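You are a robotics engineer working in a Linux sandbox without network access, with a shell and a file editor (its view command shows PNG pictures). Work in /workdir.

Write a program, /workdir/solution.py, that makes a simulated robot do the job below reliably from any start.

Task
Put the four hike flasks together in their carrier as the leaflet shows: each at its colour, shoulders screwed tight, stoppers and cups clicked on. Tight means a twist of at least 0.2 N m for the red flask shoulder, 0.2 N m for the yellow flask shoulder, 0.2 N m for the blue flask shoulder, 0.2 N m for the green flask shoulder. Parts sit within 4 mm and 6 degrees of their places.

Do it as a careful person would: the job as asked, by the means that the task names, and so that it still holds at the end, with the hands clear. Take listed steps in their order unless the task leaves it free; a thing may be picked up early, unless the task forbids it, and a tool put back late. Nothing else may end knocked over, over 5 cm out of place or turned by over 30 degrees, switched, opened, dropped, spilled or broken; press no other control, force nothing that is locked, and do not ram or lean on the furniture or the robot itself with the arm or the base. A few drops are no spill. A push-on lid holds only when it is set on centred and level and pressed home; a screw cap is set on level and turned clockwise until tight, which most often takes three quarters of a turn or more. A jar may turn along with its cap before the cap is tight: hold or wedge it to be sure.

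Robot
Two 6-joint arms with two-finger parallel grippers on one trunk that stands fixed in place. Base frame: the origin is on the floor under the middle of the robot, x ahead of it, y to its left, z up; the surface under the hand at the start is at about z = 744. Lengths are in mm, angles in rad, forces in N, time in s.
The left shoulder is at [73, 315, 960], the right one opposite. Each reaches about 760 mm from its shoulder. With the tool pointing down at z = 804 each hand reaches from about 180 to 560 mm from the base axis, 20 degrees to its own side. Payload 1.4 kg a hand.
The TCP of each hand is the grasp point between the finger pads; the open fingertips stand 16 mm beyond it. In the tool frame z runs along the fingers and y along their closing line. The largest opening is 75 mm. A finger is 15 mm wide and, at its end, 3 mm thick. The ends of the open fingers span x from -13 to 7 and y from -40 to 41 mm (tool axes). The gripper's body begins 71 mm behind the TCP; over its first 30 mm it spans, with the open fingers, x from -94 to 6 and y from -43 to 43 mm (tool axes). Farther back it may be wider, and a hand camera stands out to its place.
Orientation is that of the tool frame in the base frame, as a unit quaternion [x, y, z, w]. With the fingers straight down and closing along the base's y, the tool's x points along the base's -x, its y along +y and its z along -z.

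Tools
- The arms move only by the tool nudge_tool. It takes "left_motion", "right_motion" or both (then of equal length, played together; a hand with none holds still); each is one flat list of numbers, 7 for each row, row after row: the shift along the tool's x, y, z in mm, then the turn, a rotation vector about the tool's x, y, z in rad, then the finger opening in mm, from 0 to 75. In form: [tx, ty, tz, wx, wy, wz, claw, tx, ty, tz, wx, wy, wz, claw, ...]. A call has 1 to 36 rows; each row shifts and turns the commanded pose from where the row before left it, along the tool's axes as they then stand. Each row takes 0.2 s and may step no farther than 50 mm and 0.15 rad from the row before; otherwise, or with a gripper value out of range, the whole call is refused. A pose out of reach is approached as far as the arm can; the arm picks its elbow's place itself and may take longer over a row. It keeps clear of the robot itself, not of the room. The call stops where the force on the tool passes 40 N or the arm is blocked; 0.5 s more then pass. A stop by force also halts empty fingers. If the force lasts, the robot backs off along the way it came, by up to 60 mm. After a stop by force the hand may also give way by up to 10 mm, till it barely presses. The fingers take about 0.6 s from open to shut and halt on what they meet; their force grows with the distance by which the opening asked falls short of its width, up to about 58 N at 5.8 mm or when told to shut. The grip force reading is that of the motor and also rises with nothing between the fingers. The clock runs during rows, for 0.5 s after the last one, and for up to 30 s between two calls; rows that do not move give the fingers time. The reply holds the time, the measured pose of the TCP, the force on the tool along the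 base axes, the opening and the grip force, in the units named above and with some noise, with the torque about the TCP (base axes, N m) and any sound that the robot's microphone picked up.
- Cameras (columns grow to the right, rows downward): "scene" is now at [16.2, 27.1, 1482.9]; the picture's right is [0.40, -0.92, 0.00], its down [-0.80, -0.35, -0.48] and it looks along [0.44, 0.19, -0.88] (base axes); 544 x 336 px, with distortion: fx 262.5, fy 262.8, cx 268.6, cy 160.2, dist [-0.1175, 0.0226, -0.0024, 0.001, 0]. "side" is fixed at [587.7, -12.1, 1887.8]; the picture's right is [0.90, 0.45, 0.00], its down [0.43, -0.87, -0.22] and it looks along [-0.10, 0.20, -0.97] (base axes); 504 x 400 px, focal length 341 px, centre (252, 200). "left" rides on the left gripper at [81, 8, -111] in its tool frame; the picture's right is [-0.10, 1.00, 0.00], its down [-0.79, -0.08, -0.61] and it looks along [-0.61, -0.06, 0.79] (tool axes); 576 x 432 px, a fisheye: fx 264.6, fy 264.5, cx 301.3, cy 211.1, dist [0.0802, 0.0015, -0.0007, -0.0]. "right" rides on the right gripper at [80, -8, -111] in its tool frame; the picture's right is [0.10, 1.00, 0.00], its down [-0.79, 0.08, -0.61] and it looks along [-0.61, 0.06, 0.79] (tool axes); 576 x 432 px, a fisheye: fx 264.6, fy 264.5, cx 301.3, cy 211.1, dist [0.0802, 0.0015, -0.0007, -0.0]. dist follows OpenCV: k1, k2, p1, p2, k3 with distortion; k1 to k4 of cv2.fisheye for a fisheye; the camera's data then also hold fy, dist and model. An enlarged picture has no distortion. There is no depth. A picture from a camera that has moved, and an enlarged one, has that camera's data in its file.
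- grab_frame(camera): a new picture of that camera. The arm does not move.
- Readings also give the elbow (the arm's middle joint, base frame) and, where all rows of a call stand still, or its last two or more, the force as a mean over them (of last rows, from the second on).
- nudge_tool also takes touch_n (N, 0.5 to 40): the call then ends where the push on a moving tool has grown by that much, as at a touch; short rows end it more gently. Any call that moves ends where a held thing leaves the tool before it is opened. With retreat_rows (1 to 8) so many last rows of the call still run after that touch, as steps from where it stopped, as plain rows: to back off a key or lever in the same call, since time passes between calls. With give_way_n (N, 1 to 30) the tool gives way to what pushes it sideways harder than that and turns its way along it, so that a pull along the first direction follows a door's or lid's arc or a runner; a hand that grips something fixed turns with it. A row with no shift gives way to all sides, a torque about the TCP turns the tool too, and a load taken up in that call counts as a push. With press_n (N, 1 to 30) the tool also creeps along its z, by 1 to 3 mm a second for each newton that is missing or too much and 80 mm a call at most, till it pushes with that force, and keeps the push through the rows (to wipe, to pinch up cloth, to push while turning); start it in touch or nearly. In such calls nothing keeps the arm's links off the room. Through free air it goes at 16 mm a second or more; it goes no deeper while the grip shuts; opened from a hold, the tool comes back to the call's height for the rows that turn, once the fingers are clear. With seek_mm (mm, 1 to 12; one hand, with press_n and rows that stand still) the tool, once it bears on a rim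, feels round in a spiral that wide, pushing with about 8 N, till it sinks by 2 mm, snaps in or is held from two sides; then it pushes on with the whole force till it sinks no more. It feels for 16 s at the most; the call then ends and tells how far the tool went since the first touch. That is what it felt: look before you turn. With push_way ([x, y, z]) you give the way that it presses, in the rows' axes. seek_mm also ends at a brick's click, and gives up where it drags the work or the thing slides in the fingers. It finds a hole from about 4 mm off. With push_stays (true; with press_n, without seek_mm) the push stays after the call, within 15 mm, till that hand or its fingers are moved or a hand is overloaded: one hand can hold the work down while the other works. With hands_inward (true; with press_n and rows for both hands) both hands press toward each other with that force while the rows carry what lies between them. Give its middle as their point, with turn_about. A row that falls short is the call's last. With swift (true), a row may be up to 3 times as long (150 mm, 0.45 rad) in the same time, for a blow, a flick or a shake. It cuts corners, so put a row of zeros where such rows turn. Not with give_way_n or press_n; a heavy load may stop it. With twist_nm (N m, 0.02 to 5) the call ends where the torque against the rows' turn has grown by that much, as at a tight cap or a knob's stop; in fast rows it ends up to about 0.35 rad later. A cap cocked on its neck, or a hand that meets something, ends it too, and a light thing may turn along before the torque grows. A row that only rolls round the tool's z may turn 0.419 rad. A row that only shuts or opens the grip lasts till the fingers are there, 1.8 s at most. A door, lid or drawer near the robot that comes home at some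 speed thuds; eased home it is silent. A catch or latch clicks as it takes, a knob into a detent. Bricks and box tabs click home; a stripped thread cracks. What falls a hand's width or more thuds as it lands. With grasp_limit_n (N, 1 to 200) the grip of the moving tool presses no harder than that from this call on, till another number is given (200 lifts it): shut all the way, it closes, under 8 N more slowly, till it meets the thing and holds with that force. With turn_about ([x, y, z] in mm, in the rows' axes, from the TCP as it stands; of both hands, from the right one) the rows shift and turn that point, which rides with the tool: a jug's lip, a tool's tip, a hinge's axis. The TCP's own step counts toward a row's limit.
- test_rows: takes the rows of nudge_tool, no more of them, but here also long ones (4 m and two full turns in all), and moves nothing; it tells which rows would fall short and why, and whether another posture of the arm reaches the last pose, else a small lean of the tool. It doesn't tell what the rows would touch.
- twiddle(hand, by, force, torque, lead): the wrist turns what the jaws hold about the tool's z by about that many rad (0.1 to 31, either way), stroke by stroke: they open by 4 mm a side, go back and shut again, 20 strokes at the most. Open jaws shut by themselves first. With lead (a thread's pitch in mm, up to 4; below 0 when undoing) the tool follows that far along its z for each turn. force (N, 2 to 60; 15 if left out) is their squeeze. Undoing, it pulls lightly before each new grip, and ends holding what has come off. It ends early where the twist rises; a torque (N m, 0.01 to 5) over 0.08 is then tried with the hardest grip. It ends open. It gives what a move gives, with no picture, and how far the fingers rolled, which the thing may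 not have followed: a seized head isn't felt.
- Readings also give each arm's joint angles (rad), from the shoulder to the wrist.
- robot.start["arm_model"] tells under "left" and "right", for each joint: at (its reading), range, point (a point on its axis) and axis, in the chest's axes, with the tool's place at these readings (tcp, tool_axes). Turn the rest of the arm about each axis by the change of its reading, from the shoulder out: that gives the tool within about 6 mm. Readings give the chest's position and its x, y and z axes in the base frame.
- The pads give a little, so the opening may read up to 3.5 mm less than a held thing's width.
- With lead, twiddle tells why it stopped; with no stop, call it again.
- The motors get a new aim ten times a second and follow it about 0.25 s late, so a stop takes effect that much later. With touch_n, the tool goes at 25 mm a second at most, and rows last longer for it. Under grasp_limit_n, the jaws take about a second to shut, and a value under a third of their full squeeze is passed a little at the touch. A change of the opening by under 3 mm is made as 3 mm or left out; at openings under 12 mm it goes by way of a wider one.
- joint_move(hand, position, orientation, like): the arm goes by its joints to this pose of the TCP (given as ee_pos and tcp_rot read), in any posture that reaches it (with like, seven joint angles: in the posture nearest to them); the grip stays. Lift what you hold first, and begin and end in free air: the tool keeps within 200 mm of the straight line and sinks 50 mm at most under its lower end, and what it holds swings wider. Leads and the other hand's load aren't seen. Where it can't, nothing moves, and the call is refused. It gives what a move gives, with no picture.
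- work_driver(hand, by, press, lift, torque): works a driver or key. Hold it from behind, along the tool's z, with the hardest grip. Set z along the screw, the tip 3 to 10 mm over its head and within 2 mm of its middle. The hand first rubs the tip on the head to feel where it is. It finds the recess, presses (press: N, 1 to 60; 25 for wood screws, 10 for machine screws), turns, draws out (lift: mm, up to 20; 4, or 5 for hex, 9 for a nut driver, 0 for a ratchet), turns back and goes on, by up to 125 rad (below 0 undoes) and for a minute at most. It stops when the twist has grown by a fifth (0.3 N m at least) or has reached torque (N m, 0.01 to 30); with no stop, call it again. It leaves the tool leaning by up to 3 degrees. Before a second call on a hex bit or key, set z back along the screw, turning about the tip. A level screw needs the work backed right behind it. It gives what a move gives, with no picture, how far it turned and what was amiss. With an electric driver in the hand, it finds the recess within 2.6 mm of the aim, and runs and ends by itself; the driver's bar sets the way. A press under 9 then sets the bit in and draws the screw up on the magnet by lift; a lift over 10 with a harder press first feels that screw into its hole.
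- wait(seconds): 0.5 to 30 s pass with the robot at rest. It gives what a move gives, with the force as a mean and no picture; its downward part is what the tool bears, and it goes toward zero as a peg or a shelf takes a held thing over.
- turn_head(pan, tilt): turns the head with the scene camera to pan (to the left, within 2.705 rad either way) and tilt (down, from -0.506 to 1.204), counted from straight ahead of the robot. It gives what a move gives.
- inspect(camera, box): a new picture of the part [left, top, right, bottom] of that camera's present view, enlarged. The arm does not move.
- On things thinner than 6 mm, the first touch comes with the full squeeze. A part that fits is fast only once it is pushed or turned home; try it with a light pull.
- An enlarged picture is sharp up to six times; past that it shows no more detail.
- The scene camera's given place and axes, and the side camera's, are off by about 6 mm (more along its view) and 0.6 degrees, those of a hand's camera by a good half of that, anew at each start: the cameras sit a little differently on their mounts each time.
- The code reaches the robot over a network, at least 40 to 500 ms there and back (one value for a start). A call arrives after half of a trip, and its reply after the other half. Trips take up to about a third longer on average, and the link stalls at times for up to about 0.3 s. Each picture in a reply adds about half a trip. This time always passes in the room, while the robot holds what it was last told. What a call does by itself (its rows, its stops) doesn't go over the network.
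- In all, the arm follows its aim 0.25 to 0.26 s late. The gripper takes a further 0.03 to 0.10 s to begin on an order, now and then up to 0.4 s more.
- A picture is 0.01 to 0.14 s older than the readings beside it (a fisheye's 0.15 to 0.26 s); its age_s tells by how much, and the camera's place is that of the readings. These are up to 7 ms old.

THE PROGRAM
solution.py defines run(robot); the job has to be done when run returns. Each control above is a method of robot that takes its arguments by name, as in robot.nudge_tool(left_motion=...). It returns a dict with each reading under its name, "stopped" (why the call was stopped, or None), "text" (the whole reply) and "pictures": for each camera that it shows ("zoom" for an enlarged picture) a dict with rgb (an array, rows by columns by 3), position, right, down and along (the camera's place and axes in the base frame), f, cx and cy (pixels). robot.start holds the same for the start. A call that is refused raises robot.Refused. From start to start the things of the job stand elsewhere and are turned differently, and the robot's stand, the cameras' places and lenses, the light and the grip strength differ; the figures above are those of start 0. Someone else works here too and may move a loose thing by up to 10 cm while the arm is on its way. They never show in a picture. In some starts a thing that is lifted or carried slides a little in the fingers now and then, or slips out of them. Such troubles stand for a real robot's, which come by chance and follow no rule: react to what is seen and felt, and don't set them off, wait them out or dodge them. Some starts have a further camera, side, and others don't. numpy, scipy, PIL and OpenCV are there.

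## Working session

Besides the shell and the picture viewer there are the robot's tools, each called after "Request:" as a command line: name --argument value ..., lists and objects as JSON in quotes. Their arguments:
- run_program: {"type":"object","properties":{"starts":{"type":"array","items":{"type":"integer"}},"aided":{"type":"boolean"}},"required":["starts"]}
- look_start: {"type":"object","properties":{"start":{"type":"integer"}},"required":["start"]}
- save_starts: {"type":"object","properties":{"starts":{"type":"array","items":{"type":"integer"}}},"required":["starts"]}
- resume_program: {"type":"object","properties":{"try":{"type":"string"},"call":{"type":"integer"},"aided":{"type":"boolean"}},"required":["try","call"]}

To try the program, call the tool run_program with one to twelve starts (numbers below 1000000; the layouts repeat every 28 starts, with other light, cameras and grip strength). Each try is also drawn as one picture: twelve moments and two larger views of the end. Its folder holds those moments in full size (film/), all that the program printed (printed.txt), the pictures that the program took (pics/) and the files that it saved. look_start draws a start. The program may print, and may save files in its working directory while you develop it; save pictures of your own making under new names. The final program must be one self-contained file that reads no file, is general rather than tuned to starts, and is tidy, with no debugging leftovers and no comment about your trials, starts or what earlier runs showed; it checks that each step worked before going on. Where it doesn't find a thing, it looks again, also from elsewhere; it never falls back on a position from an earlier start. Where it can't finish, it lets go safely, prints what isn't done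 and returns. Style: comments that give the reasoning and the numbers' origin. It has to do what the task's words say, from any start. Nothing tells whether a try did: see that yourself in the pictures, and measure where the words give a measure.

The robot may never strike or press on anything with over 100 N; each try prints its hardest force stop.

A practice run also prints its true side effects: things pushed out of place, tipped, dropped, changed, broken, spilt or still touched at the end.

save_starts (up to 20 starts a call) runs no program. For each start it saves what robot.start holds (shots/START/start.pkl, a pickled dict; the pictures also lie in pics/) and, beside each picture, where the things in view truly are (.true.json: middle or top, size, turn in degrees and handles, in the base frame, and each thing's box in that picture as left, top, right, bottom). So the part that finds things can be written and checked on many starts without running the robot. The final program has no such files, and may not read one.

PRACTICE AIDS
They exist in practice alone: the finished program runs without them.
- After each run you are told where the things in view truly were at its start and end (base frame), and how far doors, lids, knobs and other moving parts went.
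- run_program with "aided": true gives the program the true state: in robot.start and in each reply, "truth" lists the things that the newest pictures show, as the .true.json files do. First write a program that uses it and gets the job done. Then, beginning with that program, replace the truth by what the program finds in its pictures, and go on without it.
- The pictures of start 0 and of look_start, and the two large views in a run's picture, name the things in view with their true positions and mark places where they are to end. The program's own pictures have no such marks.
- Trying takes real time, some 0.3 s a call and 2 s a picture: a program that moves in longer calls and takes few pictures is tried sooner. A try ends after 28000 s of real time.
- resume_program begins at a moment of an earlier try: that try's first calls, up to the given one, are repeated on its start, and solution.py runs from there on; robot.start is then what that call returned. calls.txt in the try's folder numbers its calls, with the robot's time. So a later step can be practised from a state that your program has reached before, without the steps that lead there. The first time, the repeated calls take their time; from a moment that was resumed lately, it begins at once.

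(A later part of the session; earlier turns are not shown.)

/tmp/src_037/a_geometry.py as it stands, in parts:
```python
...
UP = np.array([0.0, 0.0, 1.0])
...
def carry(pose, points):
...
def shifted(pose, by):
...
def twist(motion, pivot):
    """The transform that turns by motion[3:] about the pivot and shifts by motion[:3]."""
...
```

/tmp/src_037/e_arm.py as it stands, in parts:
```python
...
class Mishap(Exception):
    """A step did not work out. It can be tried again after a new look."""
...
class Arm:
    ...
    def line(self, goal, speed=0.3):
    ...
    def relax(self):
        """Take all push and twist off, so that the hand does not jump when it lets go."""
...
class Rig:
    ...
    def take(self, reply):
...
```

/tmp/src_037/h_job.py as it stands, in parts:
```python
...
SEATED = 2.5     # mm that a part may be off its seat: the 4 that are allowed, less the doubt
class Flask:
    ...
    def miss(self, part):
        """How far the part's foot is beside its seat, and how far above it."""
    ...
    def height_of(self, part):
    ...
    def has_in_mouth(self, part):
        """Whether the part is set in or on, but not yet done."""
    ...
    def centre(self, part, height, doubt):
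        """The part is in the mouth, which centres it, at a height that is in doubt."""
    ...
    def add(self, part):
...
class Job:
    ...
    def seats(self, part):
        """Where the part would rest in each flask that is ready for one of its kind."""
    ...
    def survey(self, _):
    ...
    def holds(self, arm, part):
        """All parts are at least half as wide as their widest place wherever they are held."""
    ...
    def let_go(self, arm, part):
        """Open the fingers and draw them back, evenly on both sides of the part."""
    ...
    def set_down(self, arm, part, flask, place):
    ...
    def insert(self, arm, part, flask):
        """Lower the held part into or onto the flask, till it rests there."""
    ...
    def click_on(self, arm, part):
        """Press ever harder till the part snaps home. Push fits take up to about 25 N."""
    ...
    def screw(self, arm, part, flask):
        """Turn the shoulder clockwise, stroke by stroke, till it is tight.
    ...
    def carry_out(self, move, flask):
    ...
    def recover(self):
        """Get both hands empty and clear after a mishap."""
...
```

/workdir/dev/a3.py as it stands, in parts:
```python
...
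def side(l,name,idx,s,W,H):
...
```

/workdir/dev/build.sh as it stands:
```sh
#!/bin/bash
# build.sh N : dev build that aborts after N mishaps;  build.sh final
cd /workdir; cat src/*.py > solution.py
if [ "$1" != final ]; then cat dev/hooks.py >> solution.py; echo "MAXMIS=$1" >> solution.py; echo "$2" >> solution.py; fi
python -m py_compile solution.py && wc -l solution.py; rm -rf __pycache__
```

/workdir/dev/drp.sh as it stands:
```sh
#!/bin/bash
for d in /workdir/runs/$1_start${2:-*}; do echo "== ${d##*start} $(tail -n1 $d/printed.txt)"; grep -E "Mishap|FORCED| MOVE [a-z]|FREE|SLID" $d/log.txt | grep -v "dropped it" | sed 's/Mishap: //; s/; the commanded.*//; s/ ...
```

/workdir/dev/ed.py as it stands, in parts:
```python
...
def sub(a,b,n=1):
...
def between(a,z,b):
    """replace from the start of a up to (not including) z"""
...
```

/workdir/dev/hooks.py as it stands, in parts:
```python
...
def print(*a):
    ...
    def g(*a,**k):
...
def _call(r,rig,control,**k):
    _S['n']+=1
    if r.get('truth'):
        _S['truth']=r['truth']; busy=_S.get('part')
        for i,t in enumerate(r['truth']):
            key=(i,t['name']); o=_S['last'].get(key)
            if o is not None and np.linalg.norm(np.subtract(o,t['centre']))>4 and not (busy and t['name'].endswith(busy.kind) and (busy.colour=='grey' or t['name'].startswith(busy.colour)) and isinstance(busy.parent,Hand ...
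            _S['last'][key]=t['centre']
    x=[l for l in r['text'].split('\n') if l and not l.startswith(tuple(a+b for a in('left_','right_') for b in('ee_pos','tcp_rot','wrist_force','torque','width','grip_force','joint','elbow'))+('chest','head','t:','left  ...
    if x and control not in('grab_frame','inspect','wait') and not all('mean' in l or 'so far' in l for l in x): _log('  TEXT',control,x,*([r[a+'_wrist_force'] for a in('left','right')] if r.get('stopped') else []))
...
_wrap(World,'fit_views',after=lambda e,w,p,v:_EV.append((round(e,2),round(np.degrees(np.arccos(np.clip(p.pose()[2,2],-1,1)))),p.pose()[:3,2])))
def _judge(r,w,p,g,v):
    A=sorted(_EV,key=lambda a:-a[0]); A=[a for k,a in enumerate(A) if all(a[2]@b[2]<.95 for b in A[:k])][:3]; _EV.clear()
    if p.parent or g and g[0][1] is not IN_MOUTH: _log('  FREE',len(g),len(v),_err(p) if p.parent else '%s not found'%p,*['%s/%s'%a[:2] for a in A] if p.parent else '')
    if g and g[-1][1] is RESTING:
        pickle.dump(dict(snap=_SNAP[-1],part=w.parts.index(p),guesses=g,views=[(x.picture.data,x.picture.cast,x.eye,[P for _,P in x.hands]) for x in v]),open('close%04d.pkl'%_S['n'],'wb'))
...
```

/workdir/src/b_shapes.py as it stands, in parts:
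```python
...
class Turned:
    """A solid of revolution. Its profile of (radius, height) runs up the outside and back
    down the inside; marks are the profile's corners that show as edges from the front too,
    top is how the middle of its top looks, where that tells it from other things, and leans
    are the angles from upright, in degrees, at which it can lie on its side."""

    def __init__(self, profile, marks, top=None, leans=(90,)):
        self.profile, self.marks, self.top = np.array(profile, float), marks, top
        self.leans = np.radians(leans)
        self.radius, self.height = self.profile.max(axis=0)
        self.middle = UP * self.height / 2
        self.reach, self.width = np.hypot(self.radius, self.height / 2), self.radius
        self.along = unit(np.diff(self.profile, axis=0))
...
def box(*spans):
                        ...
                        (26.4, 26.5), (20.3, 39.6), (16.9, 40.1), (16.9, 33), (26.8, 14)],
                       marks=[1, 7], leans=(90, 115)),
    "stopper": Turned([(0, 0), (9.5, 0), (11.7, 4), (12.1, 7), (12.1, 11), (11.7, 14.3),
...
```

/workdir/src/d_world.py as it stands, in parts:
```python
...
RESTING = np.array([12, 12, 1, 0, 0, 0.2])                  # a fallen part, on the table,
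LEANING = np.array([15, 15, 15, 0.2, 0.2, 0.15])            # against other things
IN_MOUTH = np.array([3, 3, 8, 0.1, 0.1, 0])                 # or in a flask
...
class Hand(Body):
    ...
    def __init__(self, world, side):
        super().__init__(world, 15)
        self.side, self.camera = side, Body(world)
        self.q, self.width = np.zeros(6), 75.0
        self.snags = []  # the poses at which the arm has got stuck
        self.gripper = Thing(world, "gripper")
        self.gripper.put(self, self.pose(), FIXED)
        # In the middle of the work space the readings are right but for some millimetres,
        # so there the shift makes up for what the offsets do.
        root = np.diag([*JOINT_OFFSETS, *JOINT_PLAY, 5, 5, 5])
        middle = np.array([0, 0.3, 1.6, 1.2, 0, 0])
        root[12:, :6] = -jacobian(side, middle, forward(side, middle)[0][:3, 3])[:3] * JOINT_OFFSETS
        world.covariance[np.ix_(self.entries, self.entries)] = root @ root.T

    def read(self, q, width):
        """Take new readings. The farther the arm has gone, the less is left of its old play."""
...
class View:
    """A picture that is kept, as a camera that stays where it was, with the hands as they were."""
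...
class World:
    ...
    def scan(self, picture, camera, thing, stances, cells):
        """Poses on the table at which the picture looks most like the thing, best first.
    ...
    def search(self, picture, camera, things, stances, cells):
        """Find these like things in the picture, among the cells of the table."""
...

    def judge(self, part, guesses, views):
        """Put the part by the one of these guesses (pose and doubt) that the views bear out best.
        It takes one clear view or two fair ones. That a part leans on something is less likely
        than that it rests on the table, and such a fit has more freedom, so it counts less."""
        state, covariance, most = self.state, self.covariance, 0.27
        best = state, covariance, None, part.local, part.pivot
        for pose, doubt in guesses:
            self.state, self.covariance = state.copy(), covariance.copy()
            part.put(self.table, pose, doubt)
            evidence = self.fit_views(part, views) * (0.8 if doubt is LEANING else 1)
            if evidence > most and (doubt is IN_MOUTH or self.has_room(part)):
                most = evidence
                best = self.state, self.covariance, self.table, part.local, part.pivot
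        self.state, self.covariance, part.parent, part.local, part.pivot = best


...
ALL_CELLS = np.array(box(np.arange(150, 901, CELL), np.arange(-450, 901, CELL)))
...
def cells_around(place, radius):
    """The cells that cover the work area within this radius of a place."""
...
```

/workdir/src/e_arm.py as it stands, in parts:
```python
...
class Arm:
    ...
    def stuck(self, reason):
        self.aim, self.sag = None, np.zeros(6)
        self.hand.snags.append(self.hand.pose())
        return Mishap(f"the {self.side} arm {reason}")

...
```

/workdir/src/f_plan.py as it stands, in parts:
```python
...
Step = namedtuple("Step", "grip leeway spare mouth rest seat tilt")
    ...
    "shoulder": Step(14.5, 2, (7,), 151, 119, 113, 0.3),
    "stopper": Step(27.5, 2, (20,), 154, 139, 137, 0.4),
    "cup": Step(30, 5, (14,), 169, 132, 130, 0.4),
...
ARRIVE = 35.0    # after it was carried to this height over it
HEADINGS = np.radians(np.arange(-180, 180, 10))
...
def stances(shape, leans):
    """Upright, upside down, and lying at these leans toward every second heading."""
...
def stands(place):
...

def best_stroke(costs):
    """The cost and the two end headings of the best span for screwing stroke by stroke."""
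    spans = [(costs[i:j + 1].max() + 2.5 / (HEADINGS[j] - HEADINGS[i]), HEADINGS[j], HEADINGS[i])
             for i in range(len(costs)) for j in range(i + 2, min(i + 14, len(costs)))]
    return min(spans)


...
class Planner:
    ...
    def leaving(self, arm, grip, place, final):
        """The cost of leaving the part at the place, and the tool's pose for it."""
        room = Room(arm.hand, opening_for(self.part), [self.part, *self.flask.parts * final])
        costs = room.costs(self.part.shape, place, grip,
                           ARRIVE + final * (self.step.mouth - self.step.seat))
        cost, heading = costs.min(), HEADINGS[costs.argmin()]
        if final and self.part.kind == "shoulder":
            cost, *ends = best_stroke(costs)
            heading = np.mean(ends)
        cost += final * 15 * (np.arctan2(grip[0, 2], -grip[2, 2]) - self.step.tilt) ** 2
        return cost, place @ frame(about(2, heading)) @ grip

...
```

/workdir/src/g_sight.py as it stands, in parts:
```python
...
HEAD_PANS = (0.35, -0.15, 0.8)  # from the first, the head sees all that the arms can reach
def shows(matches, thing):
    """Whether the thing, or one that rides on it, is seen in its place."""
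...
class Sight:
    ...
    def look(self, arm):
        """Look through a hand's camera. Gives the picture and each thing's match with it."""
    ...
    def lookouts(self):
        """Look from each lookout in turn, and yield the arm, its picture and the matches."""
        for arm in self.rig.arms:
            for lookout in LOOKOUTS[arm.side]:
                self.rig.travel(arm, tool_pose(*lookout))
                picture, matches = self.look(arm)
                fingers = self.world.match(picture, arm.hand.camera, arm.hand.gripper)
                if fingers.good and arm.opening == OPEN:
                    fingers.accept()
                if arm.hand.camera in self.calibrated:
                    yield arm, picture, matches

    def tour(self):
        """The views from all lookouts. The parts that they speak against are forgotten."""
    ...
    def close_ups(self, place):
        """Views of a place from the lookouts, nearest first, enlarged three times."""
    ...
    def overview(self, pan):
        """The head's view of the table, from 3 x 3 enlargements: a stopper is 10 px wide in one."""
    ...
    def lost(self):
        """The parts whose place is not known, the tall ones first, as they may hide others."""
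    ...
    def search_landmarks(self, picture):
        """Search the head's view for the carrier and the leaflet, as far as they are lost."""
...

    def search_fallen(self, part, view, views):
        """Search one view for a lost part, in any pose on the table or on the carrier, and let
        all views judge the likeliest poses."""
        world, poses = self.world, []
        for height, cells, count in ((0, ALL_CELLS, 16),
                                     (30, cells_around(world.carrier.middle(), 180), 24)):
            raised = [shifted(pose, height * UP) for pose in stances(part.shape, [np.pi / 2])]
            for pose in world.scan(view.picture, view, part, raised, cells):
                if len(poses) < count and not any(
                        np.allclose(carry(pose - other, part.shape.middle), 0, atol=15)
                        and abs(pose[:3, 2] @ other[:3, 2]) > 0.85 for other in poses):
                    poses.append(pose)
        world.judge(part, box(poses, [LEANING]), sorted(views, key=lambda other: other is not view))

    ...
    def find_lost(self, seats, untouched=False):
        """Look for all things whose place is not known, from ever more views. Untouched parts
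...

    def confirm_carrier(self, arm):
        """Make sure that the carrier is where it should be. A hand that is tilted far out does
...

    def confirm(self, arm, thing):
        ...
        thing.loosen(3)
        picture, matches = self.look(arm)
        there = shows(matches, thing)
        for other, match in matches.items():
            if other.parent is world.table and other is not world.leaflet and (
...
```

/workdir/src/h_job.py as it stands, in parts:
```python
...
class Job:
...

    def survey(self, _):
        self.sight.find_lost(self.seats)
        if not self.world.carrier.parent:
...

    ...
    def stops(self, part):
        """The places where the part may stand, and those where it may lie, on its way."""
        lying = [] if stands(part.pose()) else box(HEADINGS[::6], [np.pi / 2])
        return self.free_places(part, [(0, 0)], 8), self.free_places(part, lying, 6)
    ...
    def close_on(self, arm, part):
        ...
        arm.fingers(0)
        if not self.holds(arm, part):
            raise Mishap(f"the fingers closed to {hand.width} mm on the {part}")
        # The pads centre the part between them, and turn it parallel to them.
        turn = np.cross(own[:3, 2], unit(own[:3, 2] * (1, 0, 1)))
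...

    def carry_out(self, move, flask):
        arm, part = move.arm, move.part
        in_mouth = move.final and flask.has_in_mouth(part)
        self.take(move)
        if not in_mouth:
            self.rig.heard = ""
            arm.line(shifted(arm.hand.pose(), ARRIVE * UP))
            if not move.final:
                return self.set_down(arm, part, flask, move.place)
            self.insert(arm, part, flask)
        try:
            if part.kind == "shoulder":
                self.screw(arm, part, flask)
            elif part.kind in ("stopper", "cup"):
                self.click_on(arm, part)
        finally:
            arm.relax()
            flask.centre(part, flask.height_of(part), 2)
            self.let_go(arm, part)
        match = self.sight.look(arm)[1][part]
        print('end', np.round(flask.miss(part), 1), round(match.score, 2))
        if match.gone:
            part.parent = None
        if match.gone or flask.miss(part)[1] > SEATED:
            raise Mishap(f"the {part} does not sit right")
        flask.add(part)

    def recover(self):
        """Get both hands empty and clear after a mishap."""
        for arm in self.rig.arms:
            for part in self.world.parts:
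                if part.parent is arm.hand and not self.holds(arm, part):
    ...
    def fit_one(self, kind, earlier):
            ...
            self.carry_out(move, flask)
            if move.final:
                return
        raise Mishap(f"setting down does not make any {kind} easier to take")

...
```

```bash
cd /workdir && dev/drp.sh 038
```

```text
== 0 [4] mishaps 12 real 3680
49 FREE 24 12 liner est[510. -72. 815.] err[ 1 -1. -2] tilt 3.4/0 3.52/3 1.17/177 0.42/94
95 FREE 26 9 liner est[510. -72. 819.] err[ 0 -0 1] tilt 0.7/0 3.44/0 1.5/179 -0.1/90
95 FREE 24 12 liner est[ 493. -175. 817.] err[ 2 -3 -0] tilt 2.4/0 2.93/2 0.71/177 0.2/85
137 FREE 26 5 liner est[ 494. -173. 820.] err[ 3 -1 3] tilt 1.5/0 1.93/2 0.64/179 -0.12/90
137 FREE 24 12 liner est[605. 142. 814.] err[-2 1. -2] tilt 2.3/0 2.48/3 0.94/179 0.25/92
184 FREE 26 10 liner est[606. 141. 817.] err[-1. 0 -0] tilt 2.4/0 2.94/2 0.42/179 -0.13/90
184 FREE 24 12 liner est[ 506. -261. 817.] err[ 3 -3 -0] tilt 3.3/0 2.51/2 1.09/94 0.85/178
224 FREE 26 3 liner est[ 506. -260. 820.] err[ 4 -2 3] tilt 0.8/0 1.01/1 0.33/180 -0.13/90
224 FREE 16 12 red case est[513. 517. 804.] err[-4 -1 -2] tilt 1.2/0 5.58/1 3.11/178 0.15/143
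271 FREE 26 10 red case est[512. 517. 807.] err[-6 -1 -0] tilt 1.5/0 4.86/1 1.46/179 -0.24/90
271 FREE 21 12 yellow case est[529. 413. 805.] err[-4 -0 -2] tilt 1.4/0 5.77/1 3.56/179 -0.12/94
319 FREE 26 11 yellow case est[529. 412. 808.] err[-4 -1 1] tilt 0.8/0 5.29/1 2.58/179 -0.12/90
319 FREE 16 12 blue case est[325. 555. 804.] err[-3 -1 -3] tilt 1.2/0 2.43/1 1.27/178 0.0/90
360 FREE 26 4 blue case est[322. 555. 811.] err[-6 -2 3] tilt 0.6/0 0.95/1 0.32/179 -0.24/90
360 FREE 17 12 green case est[618. 662. 804.] err[-7 -0 -3] tilt 2.2/0 3.98/2 2.22/179 1.07/114
407 FREE 26 10 green case est[619. 660. 805.] err[-6 -2 -2] tilt 1.5/0 3.59/2 1.51/180 -0.1/90
407 FREE 24 12 red cup est[ 335. -224. 767.] err[ 2 -6 -0] tilt 5.2/0 2.06/58 2.02/5 1.8/38
446 FREE 26 2 red cup est[ 335. -222. 773.] err[ 2 -5 5] tilt 0.1/0 0.71/1 0.24/175 0.12/92
446 FREE 24 12 yellow cup est[ 308. -100. 770.] err[ 0 -2 1] tilt 1.9/0 2.55/2 1.33/28 0.87/49
486 FREE 26 3 yellow cup est[ 308. -103. 774.] err[ 0 -4 5] tilt 0.3/0 1.4/6 0.43/179 0.09/92
486 FREE 23 12 blue cup est[340. -9. 769.] tilt 0 4.9/0 1.3/74 1.16/60
530 FREE 26 7 blue cup est[341. -10. 773.] tilt 0 4.2/1 1.96/175 -0.1/92
530 FREE 24 12 green cup est[278. 141. 770.] tilt 0 4.54/1 2.77/82 1.98/79
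572 FREE 26 5 green cup est[279. 140. 773.] tilt 0 3.12/0 1.1/179 -0.11/92
572 FREE 24 12 red shoulder est[306. 466. 764.] err[-5. -2 -0] tilt 0.3/0 3.79/0 1.87/86 1.4/95
613 FREE 44 4 red shoulder est[306. 466. 768.] err[-4 -2 3] tilt 0.6/0 1.87/2 -0.24/90 -0.25/90
613 FREE 24 12 yellow shoulder est[271. 266. 764.] err[-4 -3 -0] tilt 2.9/0 4.62/3 0.64/90 0.59/74
655 FREE 44 5 yellow shoulder est[272. 266. 769.] err[-2 -3 4] tilt 0.6/0 4.1/1 -0.12/90 -0.14/115
655 FREE 23 12 blue shoulder est[229. 571. 769.] err[-6 -8 5] tilt 7.7/0 2.59/8 1.84/80 0.94/173
696 FREE 44 4 blue shoulder est[230. 577. 769.] err[-5 -2 4] tilt 0.6/0 2.91/2 -0.13/90 -0.15/115
696 FREE 21 12 green shoulder est[287. 364. 763.] tilt 0 4.66/1 1.73/86 1.35/61
738 FREE 44 5 green shoulder est[286. 365. 768.] tilt 1 3.66/2 -0.17/151 -0.2/90
738 FREE 24 12 stopper est[422. 404. 759.] err[-3 -1 0. ] tilt 4.0/0 5.84/4 2.83/40 0.0/180
784 FREE 44 9 stopper est[422. 404. 761.] err[-3 -2 2] tilt 0.5/0 6.23/0 0.53/70 0.51/70
784 FREE 24 12 stopper est[374. 90. 764.] tilt 28 6.11/29 5.92/7 0.18/141
829 FREE 44 8 stopper est[370. 86. 763.] tilt 0 5.89/0 1.34/32 -0.07/69
829 FREE 24 12 stopper est[366. 264. 757.] err[ 1 -0 -1] tilt 21.7/0 5.25/22 4.96/2 0.0/180
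873 FREE 44 7 stopper est[362. 263. 762.] err[-2 -2 3] tilt 0.3/0 4.32/0 0.84/69 -0.14/168
873 FREE 24 12 stopper est[378. 201. 761.] tilt 2 5.58/2 4.93/19 0.0/180
917 FREE 44 7 stopper est[378. 200. 762.] tilt 0 5.12/0 0.27/69 -0.11/165
917 MOVE yellow case -> yellow left c 0.7
929 DROP yellow case [501 232. 887]
980 FREE 1 12 yellow case est[508. 246. 843.] err[ 2 -10 -4] tilt 1.2/0 3.69/1
980 MOVE yellow case -> yellow left c 0.7
1004 MOVE liner -> yellow left c 1.4
1019 DROP liner [585. 173 970]
1071 FREE 24 12 liner est[597. 248. 767.] err[-1 0. -0] tilt 90.4/90 2.78/4 1.69/90 0.78/170
1118 FREE 26 10 liner est[597. 247. 767.] err[-1 -0 -1] tilt 89.8/90 1.84/90 0.49/90 -0.16/90
1118 MOVE liner -> [455. -25. 746] left c 7.9
1147 MOVE liner -> yellow left c 1.0
1175 MOVE yellow shoulder -> yellow left c 3.7
1187 DROP yellow shoulder [338 256. 851]
1238 FREE 24 12 yellow shoulder est[295. 264. 768.] err[-2 -2 3] tilt 2.9/0 5.61/3 1.07/77 0.94/84
1281 FREE 44 6 yellow shoulder est[295. 264. 768.] err[-2 -2 4] tilt 0.7/0 4.86/1 -0.11/159 -0.17/90
1281 MOVE yellow shoulder -> yellow left c 3.8
1366 MOVE stopper -> yellow left c 0.9
1377 DROP stopper [460 236 959]
1428 FREE 24 12 stopper est[658. 248. 784.] tilt 153 2.92/3 1.18/46 0.51/153
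1475 FREE 44 10 stopper not found
1475 FREE 24 12 stopper not found
   x2
1475 FREE 24 12 stopper est[417. 204. 765.] tilt 87 2.77/2 2.21/87 1.55/165
1520 FREE 44 8 stopper est[419. 202. 763.] tilt 89 5.06/0 4.72/89 -0.0/70
1520 MOVE stopper -> yellow left c 1.1
1531 DROP stopper [482 231 960]
1582 FREE 24 12 stopper not found
   x7
1582 FREE 24 12 stopper est[352. 334. 763.] err[ 2. -4 2] tilt 171.5/90 1.72/1 0.75/35 0.62/25
1626 FREE 44 7 stopper est[346. 336. 764.] err[-3 -1 3] tilt 89.9/90 3.13/90 -0.11/70 -0.12/70
1626 MOVE stopper -> yellow left c 14.1
1656 MOVE yellow cup -> yellow left c 1.1
1667 DROP yellow cup [321 -90 918]
1719 FREE 1 12 yellow cup est[497. 232. 863.] err[108 423 84] tilt 4.4/135 0.33/4
1719 MOVE yellow cup -> yellow left c 3.2
1735 the yellow cup did not click.
1750 MOVE yellow cup -> yellow left c 1.9
1753 the yellow cup is no longer where it was.
1767 MOVE yellow cup -> yellow left c 1.9
1770 the yellow cup is no longer where it was.
1784 MOVE yellow cup -> yellow left c 1.9
1787 the yellow cup is no longer where it was.
1801 MOVE yellow cup -> yellow left c 1.9
1804 the yellow cup is no longer where it was.
1818 MOVE yellow cup -> yellow left c 1.9
1821 the yellow cup is no longer where it was.
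== 3 [1] mishaps 8 real 3721
49 FREE 24 12 liner est[448. -41. 809.] err[ 2 -0 -3] tilt 3.8/0 2.97/4 1.02/180 0.3/96
94 FREE 26 8 liner est[446. -40. 811.] err[ 0 0 -2] tilt 1.7/0 3.21/0 1.39/180 -0.11/90
94 FREE 24 12 liner est[597. 123. 809.] err[ 0 -0 -3] tilt 2.9/0 2.76/3 0.74/179 0.34/90
141 FREE 26 10 liner est[594. 126. 810.] err[-2 2 -3. ] tilt 2.2/0 2.9/2 0.4/179 -0.14/90
141 FREE 24 12 liner est[ 520. -140. 810.] err[ 3 -0 -2] tilt 4.1/0 2.18/4 0.76/179 0.57/91
186 FREE 26 8 liner est[ 520. -136. 811.] err[ 2 2 -2] tilt 1.8/0 2.78/2 0.82/179 -0.11/90
186 FREE 24 12 liner est[ 471. -247. 810.] err[ 3 -3 -3] tilt 3.8/0 2.03/4 0.82/179 0.43/94
226 FREE 26 3 liner est[ 471. -243. 811.] err[ 3 0 -2] tilt 0.8/0 1.3/1 0.38/179 -0.16/90
226 FREE 16 12 red case not found
226 FREE 24 12 yellow case est[607. 232. 799.] err[ 0 1 -2] tilt 1.7/0 5.28/2 2.98/179 0.36/145
273 FREE 26 10 yellow case est[602. 237. 799.] err[-4 6 -2] tilt 0.9/0 4.49/1 1.65/178 -0.1/90
273 FREE 16 12 blue case est[443. 573. 802.] err[-5 -1 -0] tilt 2.0/0 5.15/2 -0.13/83 -0.19/95
316 FREE 26 6 blue case est[439. 576. 805.] err[-10 2 2] tilt 0.6/0 2.79/1 1.16/179 -0.11/90
316 FREE 17 12 green case est[507. 452. 801.] err[-3 0 -1] tilt 1.4/0 6.02/1 3.51/178 -0.13/146
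363 FREE 26 10 green case est[500. 456. 802.] err[-10 3 -0] tilt 1.0/0 4.8/1 2.22/179 -0.15/90
363 FREE 21 12 red cup est[ 297. -242. 758.] err[ 2 -10 -4] tilt 1.3/0 2.19/39 1.82/1 1.26/57
401 FREE 26 1 red cup est[ 298. -236. 763.] err[ 2 -5 0] tilt 0.0/0 0.71/1 0.45/178 0.35/92
401 FREE 24 12 yellow cup est[360. -91. 762.] err[ 1 -2 -0] tilt 0.5/0 5.42/179 3.21/0 2.97/20
442 FREE 26 4 yellow cup est[358. -88. 764.] err[-0 0 1] tilt 0.1/0 2.01/0 0.34/176 -0.26/92
442 FREE 23 12 blue cup est[353. 3. 764.] tilt 1 4.92/1 1.59/38 1.47/89
486 FREE 26 7 blue cup est[350. 5. 764.] tilt 0 4.29/0 1.51/175 -0.22/92
486 FREE 24 12 green cup est[300. 131. 765.] tilt 1 4.49/1 1.99/79 1.08/75
529 FREE 26 6 green cup est[297. 131. 765.] tilt 0 3.27/0 0.95/175 -0.11/92
529 FREE 19 12 red shoulder est[350. 488. 758.] err[-3 -2 -1] tilt 1.7/0 4.18/2 2.04/87 1.29/117
572 FREE 44 6 red shoulder est[343. 491. 762.] err[-11 0 2] tilt 0.8/0 3.04/1 -0.12/90 -0.13/153
572 FREE 24 12 yellow shoulder est[312. 300. 760.] err[-2 -1 -0] tilt 2.4/0 4.89/2 2.51/179 0.57/79
615 FREE 44 6 yellow shoulder est[307. 301. 762.] err[-8 -0 1] tilt 0.5/0 3.92/1 -0.12/164 -0.3/90
615 FREE 18 12 blue shoulder est[346. 586. 758.] err[-5 -1 -2] tilt 3.7/0 2.95/4 0.89/89 0.89/107
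656 FREE 44 4 blue shoulder est[335. 587. 762.] err[-16 -1 2] tilt 0.2/0 1.31/0 -0.05/176 -0.12/115
656 FREE 24 12 green shoulder est[276. 386. 764.] tilt 1 3.89/2 0.92/71 0.67/93
697 FREE 44 4 green shoulder est[266. 393. 762.] tilt 0 1.99/2 -0.11/90 -0.12/90
697 FREE 24 12 stopper est[387. 332. 756.] err[-2. -0 1. ] tilt 4.1/0 6.5/4 3.15/42 -0.14/90
741 FREE 44 7 stopper est[381. 335. 756.] err[-8 2 0] tilt 0.3/0 4.65/0 1.85/69 1.69/69
741 FREE 24 12 stopper est[367. 109. 756.] tilt 3 5.9/3 2.79/35 -0.11/167
785 FREE 44 7 stopper est[363. 112. 756.] tilt 0 5.57/0 2.79/28 1.02/69
785 FREE 24 12 stopper est[365. 207. 758.] tilt 13 5.58/13 0.1/147 -0.13/90
829 FREE 44 7 stopper est[357. 208. 755.] tilt 0 5.39/0 3.33/24 -0.1/180
829 FREE 24 12 stopper est[305. 222. 757.] err[-1 -0 2] tilt 3.3/0 5.41/3 1.85/36 0.25/94
873 FREE 44 7 stopper est[299. 223. 756.] err[-7 -0 1] tilt 0.3/0 5.81/0 -0.12/177 -0.29/70
873 FREE 20 12 red case est[456. 704. 801.] err[-6 0 -1] tilt 1.5/0 1.63/1 -0.11/90 -0.13/144
914 FREE 26 4 red case est[446. 707. 804.] err[-15 2 1] tilt 0.8/0 0.94/1 0.3/176 0.05/90
914 MOVE yellow case -> yellow left c 0.8
925 DROP yellow case [486 271 876]
976 FREE 24 12 yellow case est[605. 239. 767.] err[-8. 4. -3] tilt 86.9/90 4.62/87 4.03/94 0.0/90
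1023 FREE 26 10 yellow case est[606. 239. 768.] err[-7 4 -2] tilt 91.9/90 3.45/92 2.98/87 -0.22/90
1023 MOVE yellow case -> [ 348 -165 769] left c 14.0
1046 MOVE yellow case -> [ 425. -160. 740.] right c 11.1
1073 MOVE yellow case -> yellow left c 1.2
1104 MOVE liner -> yellow left c 0.9
1116 DROP liner [412 -10 920]
1168 FREE 24 12 liner est[654. 59. 779.] err[ 57 -64 -33] tilt 90.0/0 1.92/3 0.95/90 0.58/179
1215 FREE 26 10 liner est[660. 73. 771.] err[ 64 -50 -42] tilt 89.6/0 0.56/95 0.52/88 -0.11/90
1215 FREE 20 12 blue cup est[335. -1. 765.] tilt 0 3.49/1 0.59/48 0.5/89
1258 FREE 26 6 blue cup est[336. -3. 765.] tilt 0 2.7/0 0.7/175 -0.12/28
1258 FREE 24 12 green cup est[283. 146. 766.] tilt 2 2.96/3 1.32/94 1.24/51
1300 FREE 26 5 green cup est[283. 145. 765.] tilt 0 2.28/1 0.75/177 -0.24/92
1300 FREE 24 12 stopper est[357. 322. 756.] tilt 91 2.64/92 2.45/4 2.37/74
1344 FREE 44 7 stopper est[356. 323. 756.] tilt 89 3.33/89 1.35/0 0.99/70
1344 FREE 24 12 stopper est[330. 230. 758.] err[22 7 3. ] tilt 74.9/0 2.37/75 1.91/4 1.81/108
1388 FREE 44 7 stopper est[331. 230. 757.] tilt 69 4.27/0 3.8/68 -0.15/70
1388 MOVE liner -> yellow left c 1.2
1400 DROP liner [ 486 271 1018]
1451 FREE 24 12 liner est[593. 215. 772.] err[-11 -13 8] tilt 104.2/90 1.68/1 1.02/96 0.74/178
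1498 FREE 26 10 liner est[598. 236. 759.] err[-7 7 -4] tilt 89.4/90 1.61/89 0.41/90 -0.11/90
1498 MOVE liner -> [506 38. 763] left c 15.0
1506 the liner is no longer where it was.
1556 FREE 24 12 liner est[605. 217. 766.] err[ 0 -11 2] tilt 102.1/90 1.51/4 0.59/94 0.38/179
1603 FREE 26 10 liner est[602. 234. 758.] err[-3. 5. -5] tilt 89.3/90 1.59/89 0.5/90 -0.12/180
1603 MOVE liner -> [506 38. 763] left c 15.2
1610 the liner is no longer where it was.
1660 FREE 24 12 liner not found
1660 FREE 24 12 liner est[603. 232. 758.] err[-1 3. -5] tilt 89.4/90 1.74/88 0.22/81 0.14/95
1707 FREE 26 10 liner est[603. 233. 758.] err[-2 4 -4] tilt 89.1/90 1.51/89 0.54/90 -0.11/90
1707 MOVE liner -> [506 38. 763] left c 15.1
1714 the liner is no longer where it was.
1764 FREE 24 12 liner est[605. 231. 757.] err[ 0 1 -6] tilt 90.9/90 1.67/4 0.99/91 0.61/176
1811 FREE 26 10 liner est[600. 237. 758.] err[-4 7 -5. ] tilt 89.3/90 1.73/89 0.48/89 -0.11/90
1811 MOVE liner -> [506 38. 763] left c 15.3
1818 the liner is no longer where it was.
1868 FREE 24 12 liner not found
   x1
1868 FREE 24 12 liner est[355. 52. 763.] err[-2 -2. 0] tilt 91.4/90 1.43/4 1.33/91 0.62/90
1911 FREE 26 6 liner est[355. 54. 764.] err[-3 -0 1] tilt 88.5/90 2.14/88 0.48/92 -0.14/90
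1911 MOVE liner -> [365. 155. 740.] left c 6.0
1919 the liner is no longer where it was.
```

```bash
cd /workdir && python - <<'E'
exec(open('dev/ed.py').read())
sub('''    def survey(self, _):
        self.sight.find_lost(self.seats)''','''    def survey(self, _):
        self.sight.find_lost(self.seats, untouched=True)''')
E
grep -E "^(150[0-6]|191[2-9])/" runs/038_start3/log.txt | cut -c1-200; ls runs/038_start3/v1[59]*; python dev/mont.py /tmp/m.png 2 1.5 $(ls runs/038_start3/v150*.jpg runs/038_start3/v191[3-9].jpg)
```

```text
1501/3266   look 4/4 liner est[597. 234. 759.] err[-8.3  5.2 -3.9] tilt 89.6/90
1502/3270   settle x1 [-1.2  1.3 -2.5] [-1. -4. -3. -1.  1.  2.]
1505/3279   settle x2 [-0.3 -0.1  0.8] [ 0.  3. -7.  1. -2. -3.]
1506/3279   look 2/4 liner est[597. 234. 759.] err[-8.   5.1 -3.9] tilt 89.6/90
1506/3279 Mishap: the liner is no longer where it was.
1914/4148   look 9/10 liner est[355.  53. 764.] err[-3.  -0.7  1.2] tilt 88.6/90
1916/4155   settle x2 [-0.6  0.4 -0.6] [-4. -0. -2. -1. -2. -0.]
1918/4161   settle x1 [-0.   0.5 -0.5] [-3. -2. -3. -1.  1. -2.]
1919/4161   look 5/8 liner est[355.  53. 764.] err[-3.  -0.7  1.2] tilt 88.6/90
1919/4161 Mishap: the liner is no longer where it was.
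runs/038_start3/v1501.jpg
runs/038_start3/v1506.jpg
runs/038_start3/v1521.jpg
runs/038_start3/v1524.jpg
runs/038_start3/v1527.jpg
runs/038_start3/v1530.jpg
runs/038_start3/v1533.jpg
runs/038_start3/v1536.jpg
runs/038_start3/v1541.jpg
runs/038_start3/v1544.jpg
runs/038_start3/v1547.jpg
runs/038_start3/v1550.jpg
runs/038_start3/v1553.jpg
runs/038_start3/v1556.jpg
runs/038_start3/v1561.jpg
runs/038_start3/v1565.jpg
runs/038_start3/v1569.jpg
runs/038_start3/v1573.jpg
runs/038_start3/v1577.jpg
runs/038_start3/v1583.jpg
runs/038_start3/v1587.jpg
runs/038_start3/v1591.jpg
runs/038_start3/v1595.jpg
runs/038_start3/v1599.jpg
runs/038_start3/v1901.jpg
runs/038_start3/v1905.jpg
runs/038_start3/v1908.jpg
runs/038_start3/v1911.jpg
runs/038_start3/v1914.jpg
runs/038_start3/v1919.jpg
runs/038_start3/v1934.jpg
```

View /tmp/m.png

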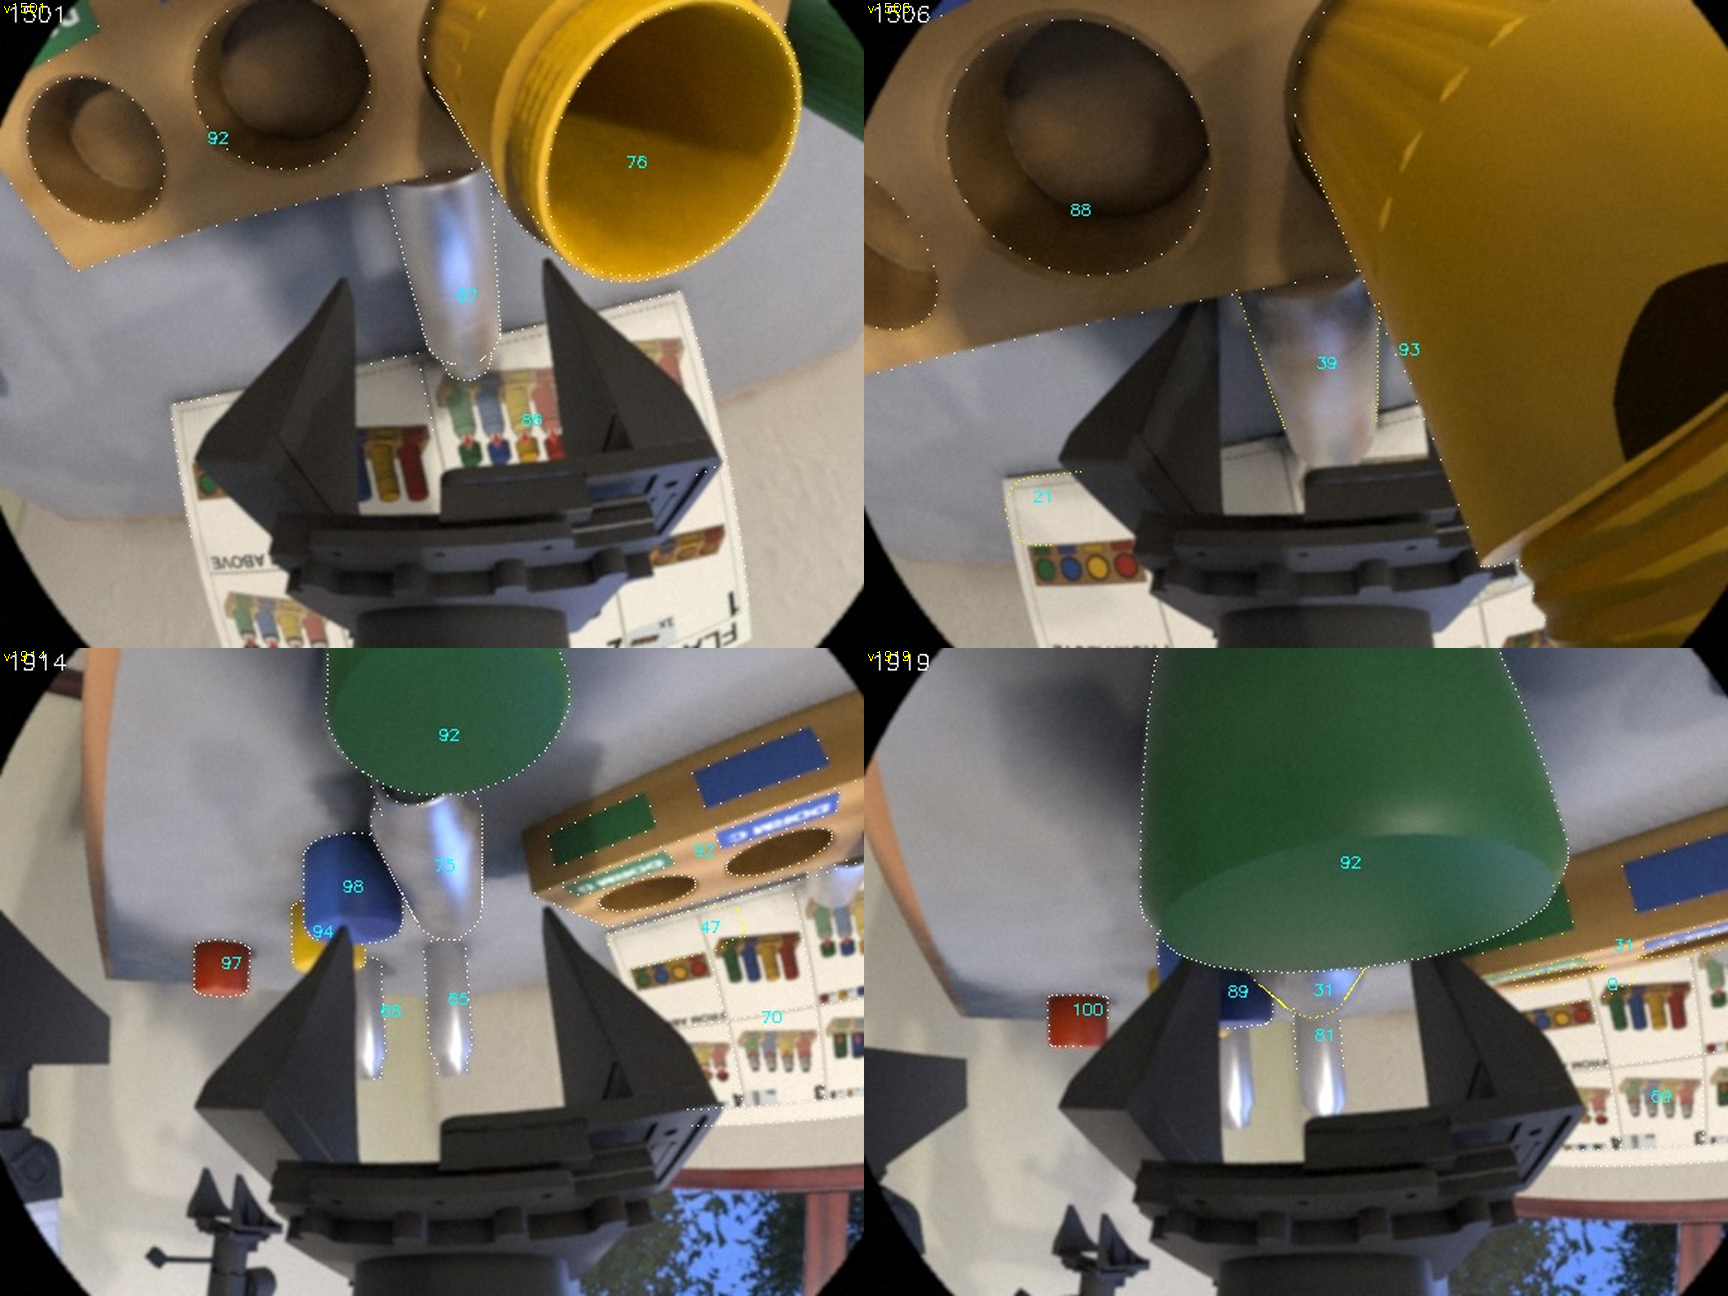

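```bash
cd /workdir && python - <<'E'
exec(open('dev/ed.py').read())
between("    def judge(self, part, guesses, views):","        best = state, covariance, None",'''    def judge(self, part, guesses, views, least):
        """Put the part by the one of these guesses (pose and doubt) that the views bear out best,
        if with at least this evidence. That a part leans on something is less likely than that
        it rests on the table, and such a fit has more freedom, so it counts less."""
        state, covariance, most = self.state, self.covariance, least
''')
between("    def search_fallen(self, part, view, views):","    def confirm_carrier(self, arm):",'''    def candidates(self, part, view):
        """The poses, on the table or on the carrier, in which one view may show a fallen part."""
        world, poses = self.world, []
        for height, cells, count in ((0, ALL_CELLS, 16),
                                     (30, cells_around(world.carrier.middle(), 180), 24)):
            raised = [shifted(pose, height * UP) for pose in stances(part.shape, [np.pi / 2])]
            for pose in world.scan(view.picture, view, part, raised, cells):
                if len(poses) < count and not any(
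                        np.allclose(carry(pose - other, part.shape.middle), 0, atol=15)
                        and abs(pose[:3, 2] @ other[:3, 2]) > 0.85 for other in poses):
                    poses.append(pose)
        return poses

    def examine(self, part, seats):
        """From afar, the ends of a part look alike, and so may other things. Close-ups decide."""
        pose, middle, shape = part.pose(), part.middle(), part.shape
        leaning = [twist(np.r_[along * shape.height * pose[:3, 2], turn * pose[:3, 0]], middle)
                   @ pose for along, turn in box((0, -0.17, 0.17), (0, np.pi))]
        resting = [shifted(way, [*middle[:2], self.world.table.pose()[2, 3]])
                   for way in stances(shape, shape.leans)]
        part.parent = None
        views = self.close_ups(middle)
        self.world.judge(part, box(leaning, [LEANING]) + box(seats, [IN_MOUTH])
                         + box(resting, [RESTING]), views, 0.09 * len(views))

    def search_fallen(self, part, seats, fresh, views):
        """Search each fresh view for a lost part, and let all views judge what it offers."""
        refuted = []
        for view in fresh:
            guesses = box(self.candidates(part, view), [LEANING]) + box(seats, [IN_MOUTH])
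            guesses = [(pose, doubt) for pose, doubt in guesses if not any(
                np.allclose(carry(pose, part.shape.middle), place, atol=25) for place in refuted)]
            self.world.judge(part, guesses, sorted(views, key=lambda other: other is not view), 0.27)
            if part.parent:
                refuted.append(part.middle())
                self.examine(part, seats)
            if part.parent:
                return

    def find_lost(self, seats, untouched=False):
        """Look for all things whose place is not known, from ever more views. Untouched parts
        stand upright. The function seats gives a part's poses in flasks that it may fall into."""
        world, views = self.world, []
        for pan in HEAD_PANS:
            picture = self.overview(pan)
            self.search_landmarks(picture)
            if not world.carrier.parent:
                continue
            if self.lost():
                if untouched:
                    self.search(picture, world.head, self.lost(), ALL_CELLS)
                fresh = [View(picture, world.head)] + ([] if views else self.tour())
                views += fresh
                for part in self.lost():
                    self.search_fallen(part, seats(part), fresh, views)
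            if not self.lost():
                return

''')
sub('''        there = shows(matches, thing)
''','''        # A part that lies among others is often half hidden. The fingers will tell, then.
        there = shows(matches, thing) or not (stands(thing.pose()) or matches[thing].gone)
''')
sub('''        if not self.holds(arm, part):
            raise Mishap(f"the fingers closed''','''        if not self.holds(arm, part):
            self.sight.doubted.add(part)
            raise Mishap(f"the fingers closed''')
sub('''        self.hand.snags.append(self.hand.pose())
''','')
sub('''        for arm in self.rig.arms:
            for part in self.world.parts:
                if part.parent is arm.hand and not''','''        for arm in self.rig.arms:
            arm.hand.snags.append(arm.hand.pose())
            for part in self.world.parts:
                if part.parent is arm.hand and not''')
sub("# the poses at which the arm has got stuck","# the poses at which something has gone wrong")
sub("leans=(90, 115)","leans=(115, 90)")
sub("at which it can lie on its side.","at which it can lie on its side, steadiest first.")
sub("box(HEADINGS[::6], [np.pi / 2])","box(HEADINGS[::6], part.shape.leans[:1])")
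s=open('dev/hooks.py').read().replace("def _judge(r,w,p,g,v):","def _judge(r,w,p,g,v,l):").replace("if p.parent or g and g[0][1] is not IN_MOUTH: _log","if 1: _log"); open('dev/hooks.py','w').write(s)
E
cat dev/p2.py dev/par.sh
```

```text
# offline: drop parts at random on their way, and plan the rescue
exec(open('dev/load.py').read())
class R:
    Refused=KeyError
KINDS=os.environ.get('KINDS','case').split(',')
for s in map(int,sys.argv[1:]):
    R.start=pickle.load(open(f'shots/{s}/start.pkl','rb')); job=Job(R); w=job.world; z,P=pickle.load(open(f'dev/l{s}.pkl','rb'))
    w.table.attach(None,frame(place=z*UP),FIXED); rnd=np.random.default_rng(s)
    for t,p in zip([w.carrier,w.leaflet]+w.parts,P): t.put(w.table,p,FIXED)
    job.table_edges=ConvexHull([t.pose()[:2,3] for t in w.known()]).equations; out=[]; t0=time.time()
    def trial(m,flask):
        p=m.part; old=p.pose()
        while True:
            xy=old[:2,3]+rnd.uniform(0,1)*(m.place[:2,3]-old[:2,3])+rnd.normal(size=2)*80; hd=rnd.uniform(-np.pi,np.pi); lean=np.pi/2 if p.kind in('case','liner') or rnd.random()<.6 else np.pi
            pose=shifted(stance(p.shape,hd,lean),[*xy,z])
            if w.room(carry(pose,np.outer(np.linspace(10,p.shape.height-10,5),UP)),p).min()>p.shape.radius and (job.table_edges@[*xy,1]).max()<30: break
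        p.put(w.table,pose,FIXED); b=min(ARM_BASE.values(),key=lambda b:np.linalg.norm(b[:2]-xy)); o=[]; t1=time.time()
        try:
            for _ in range(6):
                mv,_f=job.choose([(p,flask)]); o.append('%s%s%.0f'%('' if mv.final else '*' if stands(mv.place) else '_',mv.arm.side[0],mv.cost)); p.put(w.table,mv.place,FIXED)
                if mv.final: break
            else: o.append('LOOP')
        except Mishap: o.append('FAIL')
        out.append('%s%s(%.0f,%.0f d%.0f a%.0f room%.0f) %s %.0fs'%(p.kind[:2],'^'*(lean>2),*xy,np.linalg.norm(b[:2]-xy),(np.degrees(hd-bearing(xy-b[:2]))+180)%360-180,w.room(carry(pose,np.outer(np.linspace(10,p.shape.height-10,5),UP)),p).min()-p.shape.radius,''.join(o),time.time()-t1) if 'FAIL' in o or 'LOOP' in o else ''.join(o)+'/%.0fs'%(time.time()-t1))
    def carry_out(m,flask):
        if m.final and m.part.kind in KINDS: trial(m,flask)
        m.part.put(w.table,m.place,FIXED)
        if m.final: flask.parts.append(m.part)
    job.carry_out=carry_out; job.recover=lambda *a:None
    for k in list(STEPS)[:max(map(list(STEPS).index,KINDS))+1]:
        for _ in range(4): job.fit_one(k,0)
    print(s,' | '.join(out),flush=True)
#!/bin/bash
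# run a script on the 12 data starts in two processes
python $1 1 2 4 5 6 7 > /tmp/a.txt 2>&1 &
python $1 8 9 10 11 12 13 > /tmp/b.txt 2>&1
wait; cat /tmp/a.txt /tmp/b.txt
```

```bash
cd /workdir && KINDS=shoulder,stopper,cup timeout 570 dev/par.sh dev/p2.py; cat /tmp/a.txt /tmp/b.txt | wc -l
```

```text
4
```

```bash
cd /workdir && pkill -f p2.py; cat /tmp/a.txt /tmp/b.txt
```

```text
1 *l16l5/16s | sh^(656,127 d621 a116 room2) FAIL 1s | _l30l25/39s | _l28l23/39s | st^(492,203 d443 a60 room4) FAIL 1s | st^(445,138 d418 a118 room10) FAIL 10s | st(488,119 d465 a82 room10) FAIL 0s | st(690,227 d634 a-42 room51) FAIL 0s | *r8l2/3s | _l15l8/13s | _l14r9/14s | cu^(709,190 d659 a48 room34) FAIL 0s
2 _l43l35/32s | sh(715,124 d678 a-126 room10) FAIL 0s | _l25r20/46s | l18/22s | st^(681,41 d673 a22 room35) FAIL 1s | _l31*l9l1/20s | st(745,197 d692 a-25 room4) FAIL 0s | st^(462,319 d403 a-176 room30) FAIL 16s | _l12*r7l2/26s | *r8l2/6s | _l13*r8l3/27s | r8/0s
8 _l28l20/41s | *l16l5/19s | l30/20s | l21/18s | st^(360,15 d414 a91 room2) FAIL 11s | l7/0s | st(426,224 d374 a79 room8) FAIL 0s | st(572,126 d540 a-101 room2) FAIL 0s | _l13l7/16s | *r9l2/4s | _l11r7/15s | *r7l2/4s
9 _l31l25/33s | *l16l5/22s | l35/21s | l22/21s | st^(482,207 d433 a117 room2) FAIL 15s | st^(424,375 d372 a-45 room58) FAIL 14s | st^(419,270 d361 a-161 room5) FAIL 14s | st(665,439 d621 a111 room44) FAIL 0s | _l16l7/19s | _l15l7/22s | *l14l3/6s | *l9l3/4s
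```

```bash
cd /workdir && python - <<'E'
exec(open('dev/ed.py').read())
sub('Step(27.5, 2, (20,),','Step(27.5, 2, (17, 22),')
sub('''        if final and self.part.kind == "shoulder":
            cost, *ends = best_stroke(costs)
            heading = np.mean(ends)
        cost += final * 15 * (np.arctan2(grip[0, 2], -grip[2, 2]) - self.step.tilt) ** 2
''','''        if final and self.part.kind == "shoulder" and can_screw(grip):
            cost, *ends = best_stroke(costs)
            heading = np.mean(ends)
        cost += final * 15 * (np.arctan2(grip[0, 2], -grip[2, 2]) - self.step.tilt) ** 2
''')
sub('''def best_stroke(costs):''','''def can_screw(tool):
    """A hand that is tilted by more than 45 degrees has too short a swing round the flask."""
    return tool[2, 2] < -0.7


def best_stroke(costs):''')
between("    def carry_out(self, move, flask):","    def recover(self):",'''    def carry_out(self, move, flask):
        """Make the move. If the part can be fastened with this grip, fasten it and check it."""
        arm, part = move.arm, move.part
        in_mouth = move.final and flask.has_in_mouth(part)
        fastens = part.kind != "shoulder" or can_screw(move.grip)
        self.take(move)
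        if not in_mouth:
            self.rig.heard = ""
            arm.line(shifted(arm.hand.pose(), ARRIVE * UP))
            if not move.final:
                return self.set_down(arm, part, flask, move.place)
            self.insert(arm, part, flask)
        try:
            if part.kind == "shoulder" and fastens:
                self.screw(arm, part, flask)
            elif part.kind in ("stopper", "cup"):
                self.click_on(arm, part)
        finally:
            arm.relax()
            flask.centre(part, flask.height_of(part), 2)
            self.let_go(arm, part)
        match = self.sight.look(arm)[1][part]
        print('end', np.round(flask.miss(part), 1), round(match.score, 2))
        if match.gone:
            part.parent = None
        if match.gone or (fastens and flask.miss(part)[1] > SEATED):
            raise Mishap(f"the {part} does not sit right")
        if fastens:
            flask.add(part)

''')
sub('''            if move.final:
                return
        raise Mishap(f"setting''','''            if move.part in flask.parts:
                return
        raise Mishap(f"setting''')
s=open('dev/hooks.py').read().replace("    _S['n']+=1\n","    _S['n']+=1\n    if time.time()-_S['t0']>MAXREAL: raise SystemError('too long')\n").replace("SEED=0","SEED=0; MAXREAL=2200"); open('dev/hooks.py','w').write(s)
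E
dev/build.sh 9 "only('yellow'); drops(shoulder=1,stopper=1,cup=1); SEED=5; MAXREAL=1500"
```

```text
2158 solution.py
```

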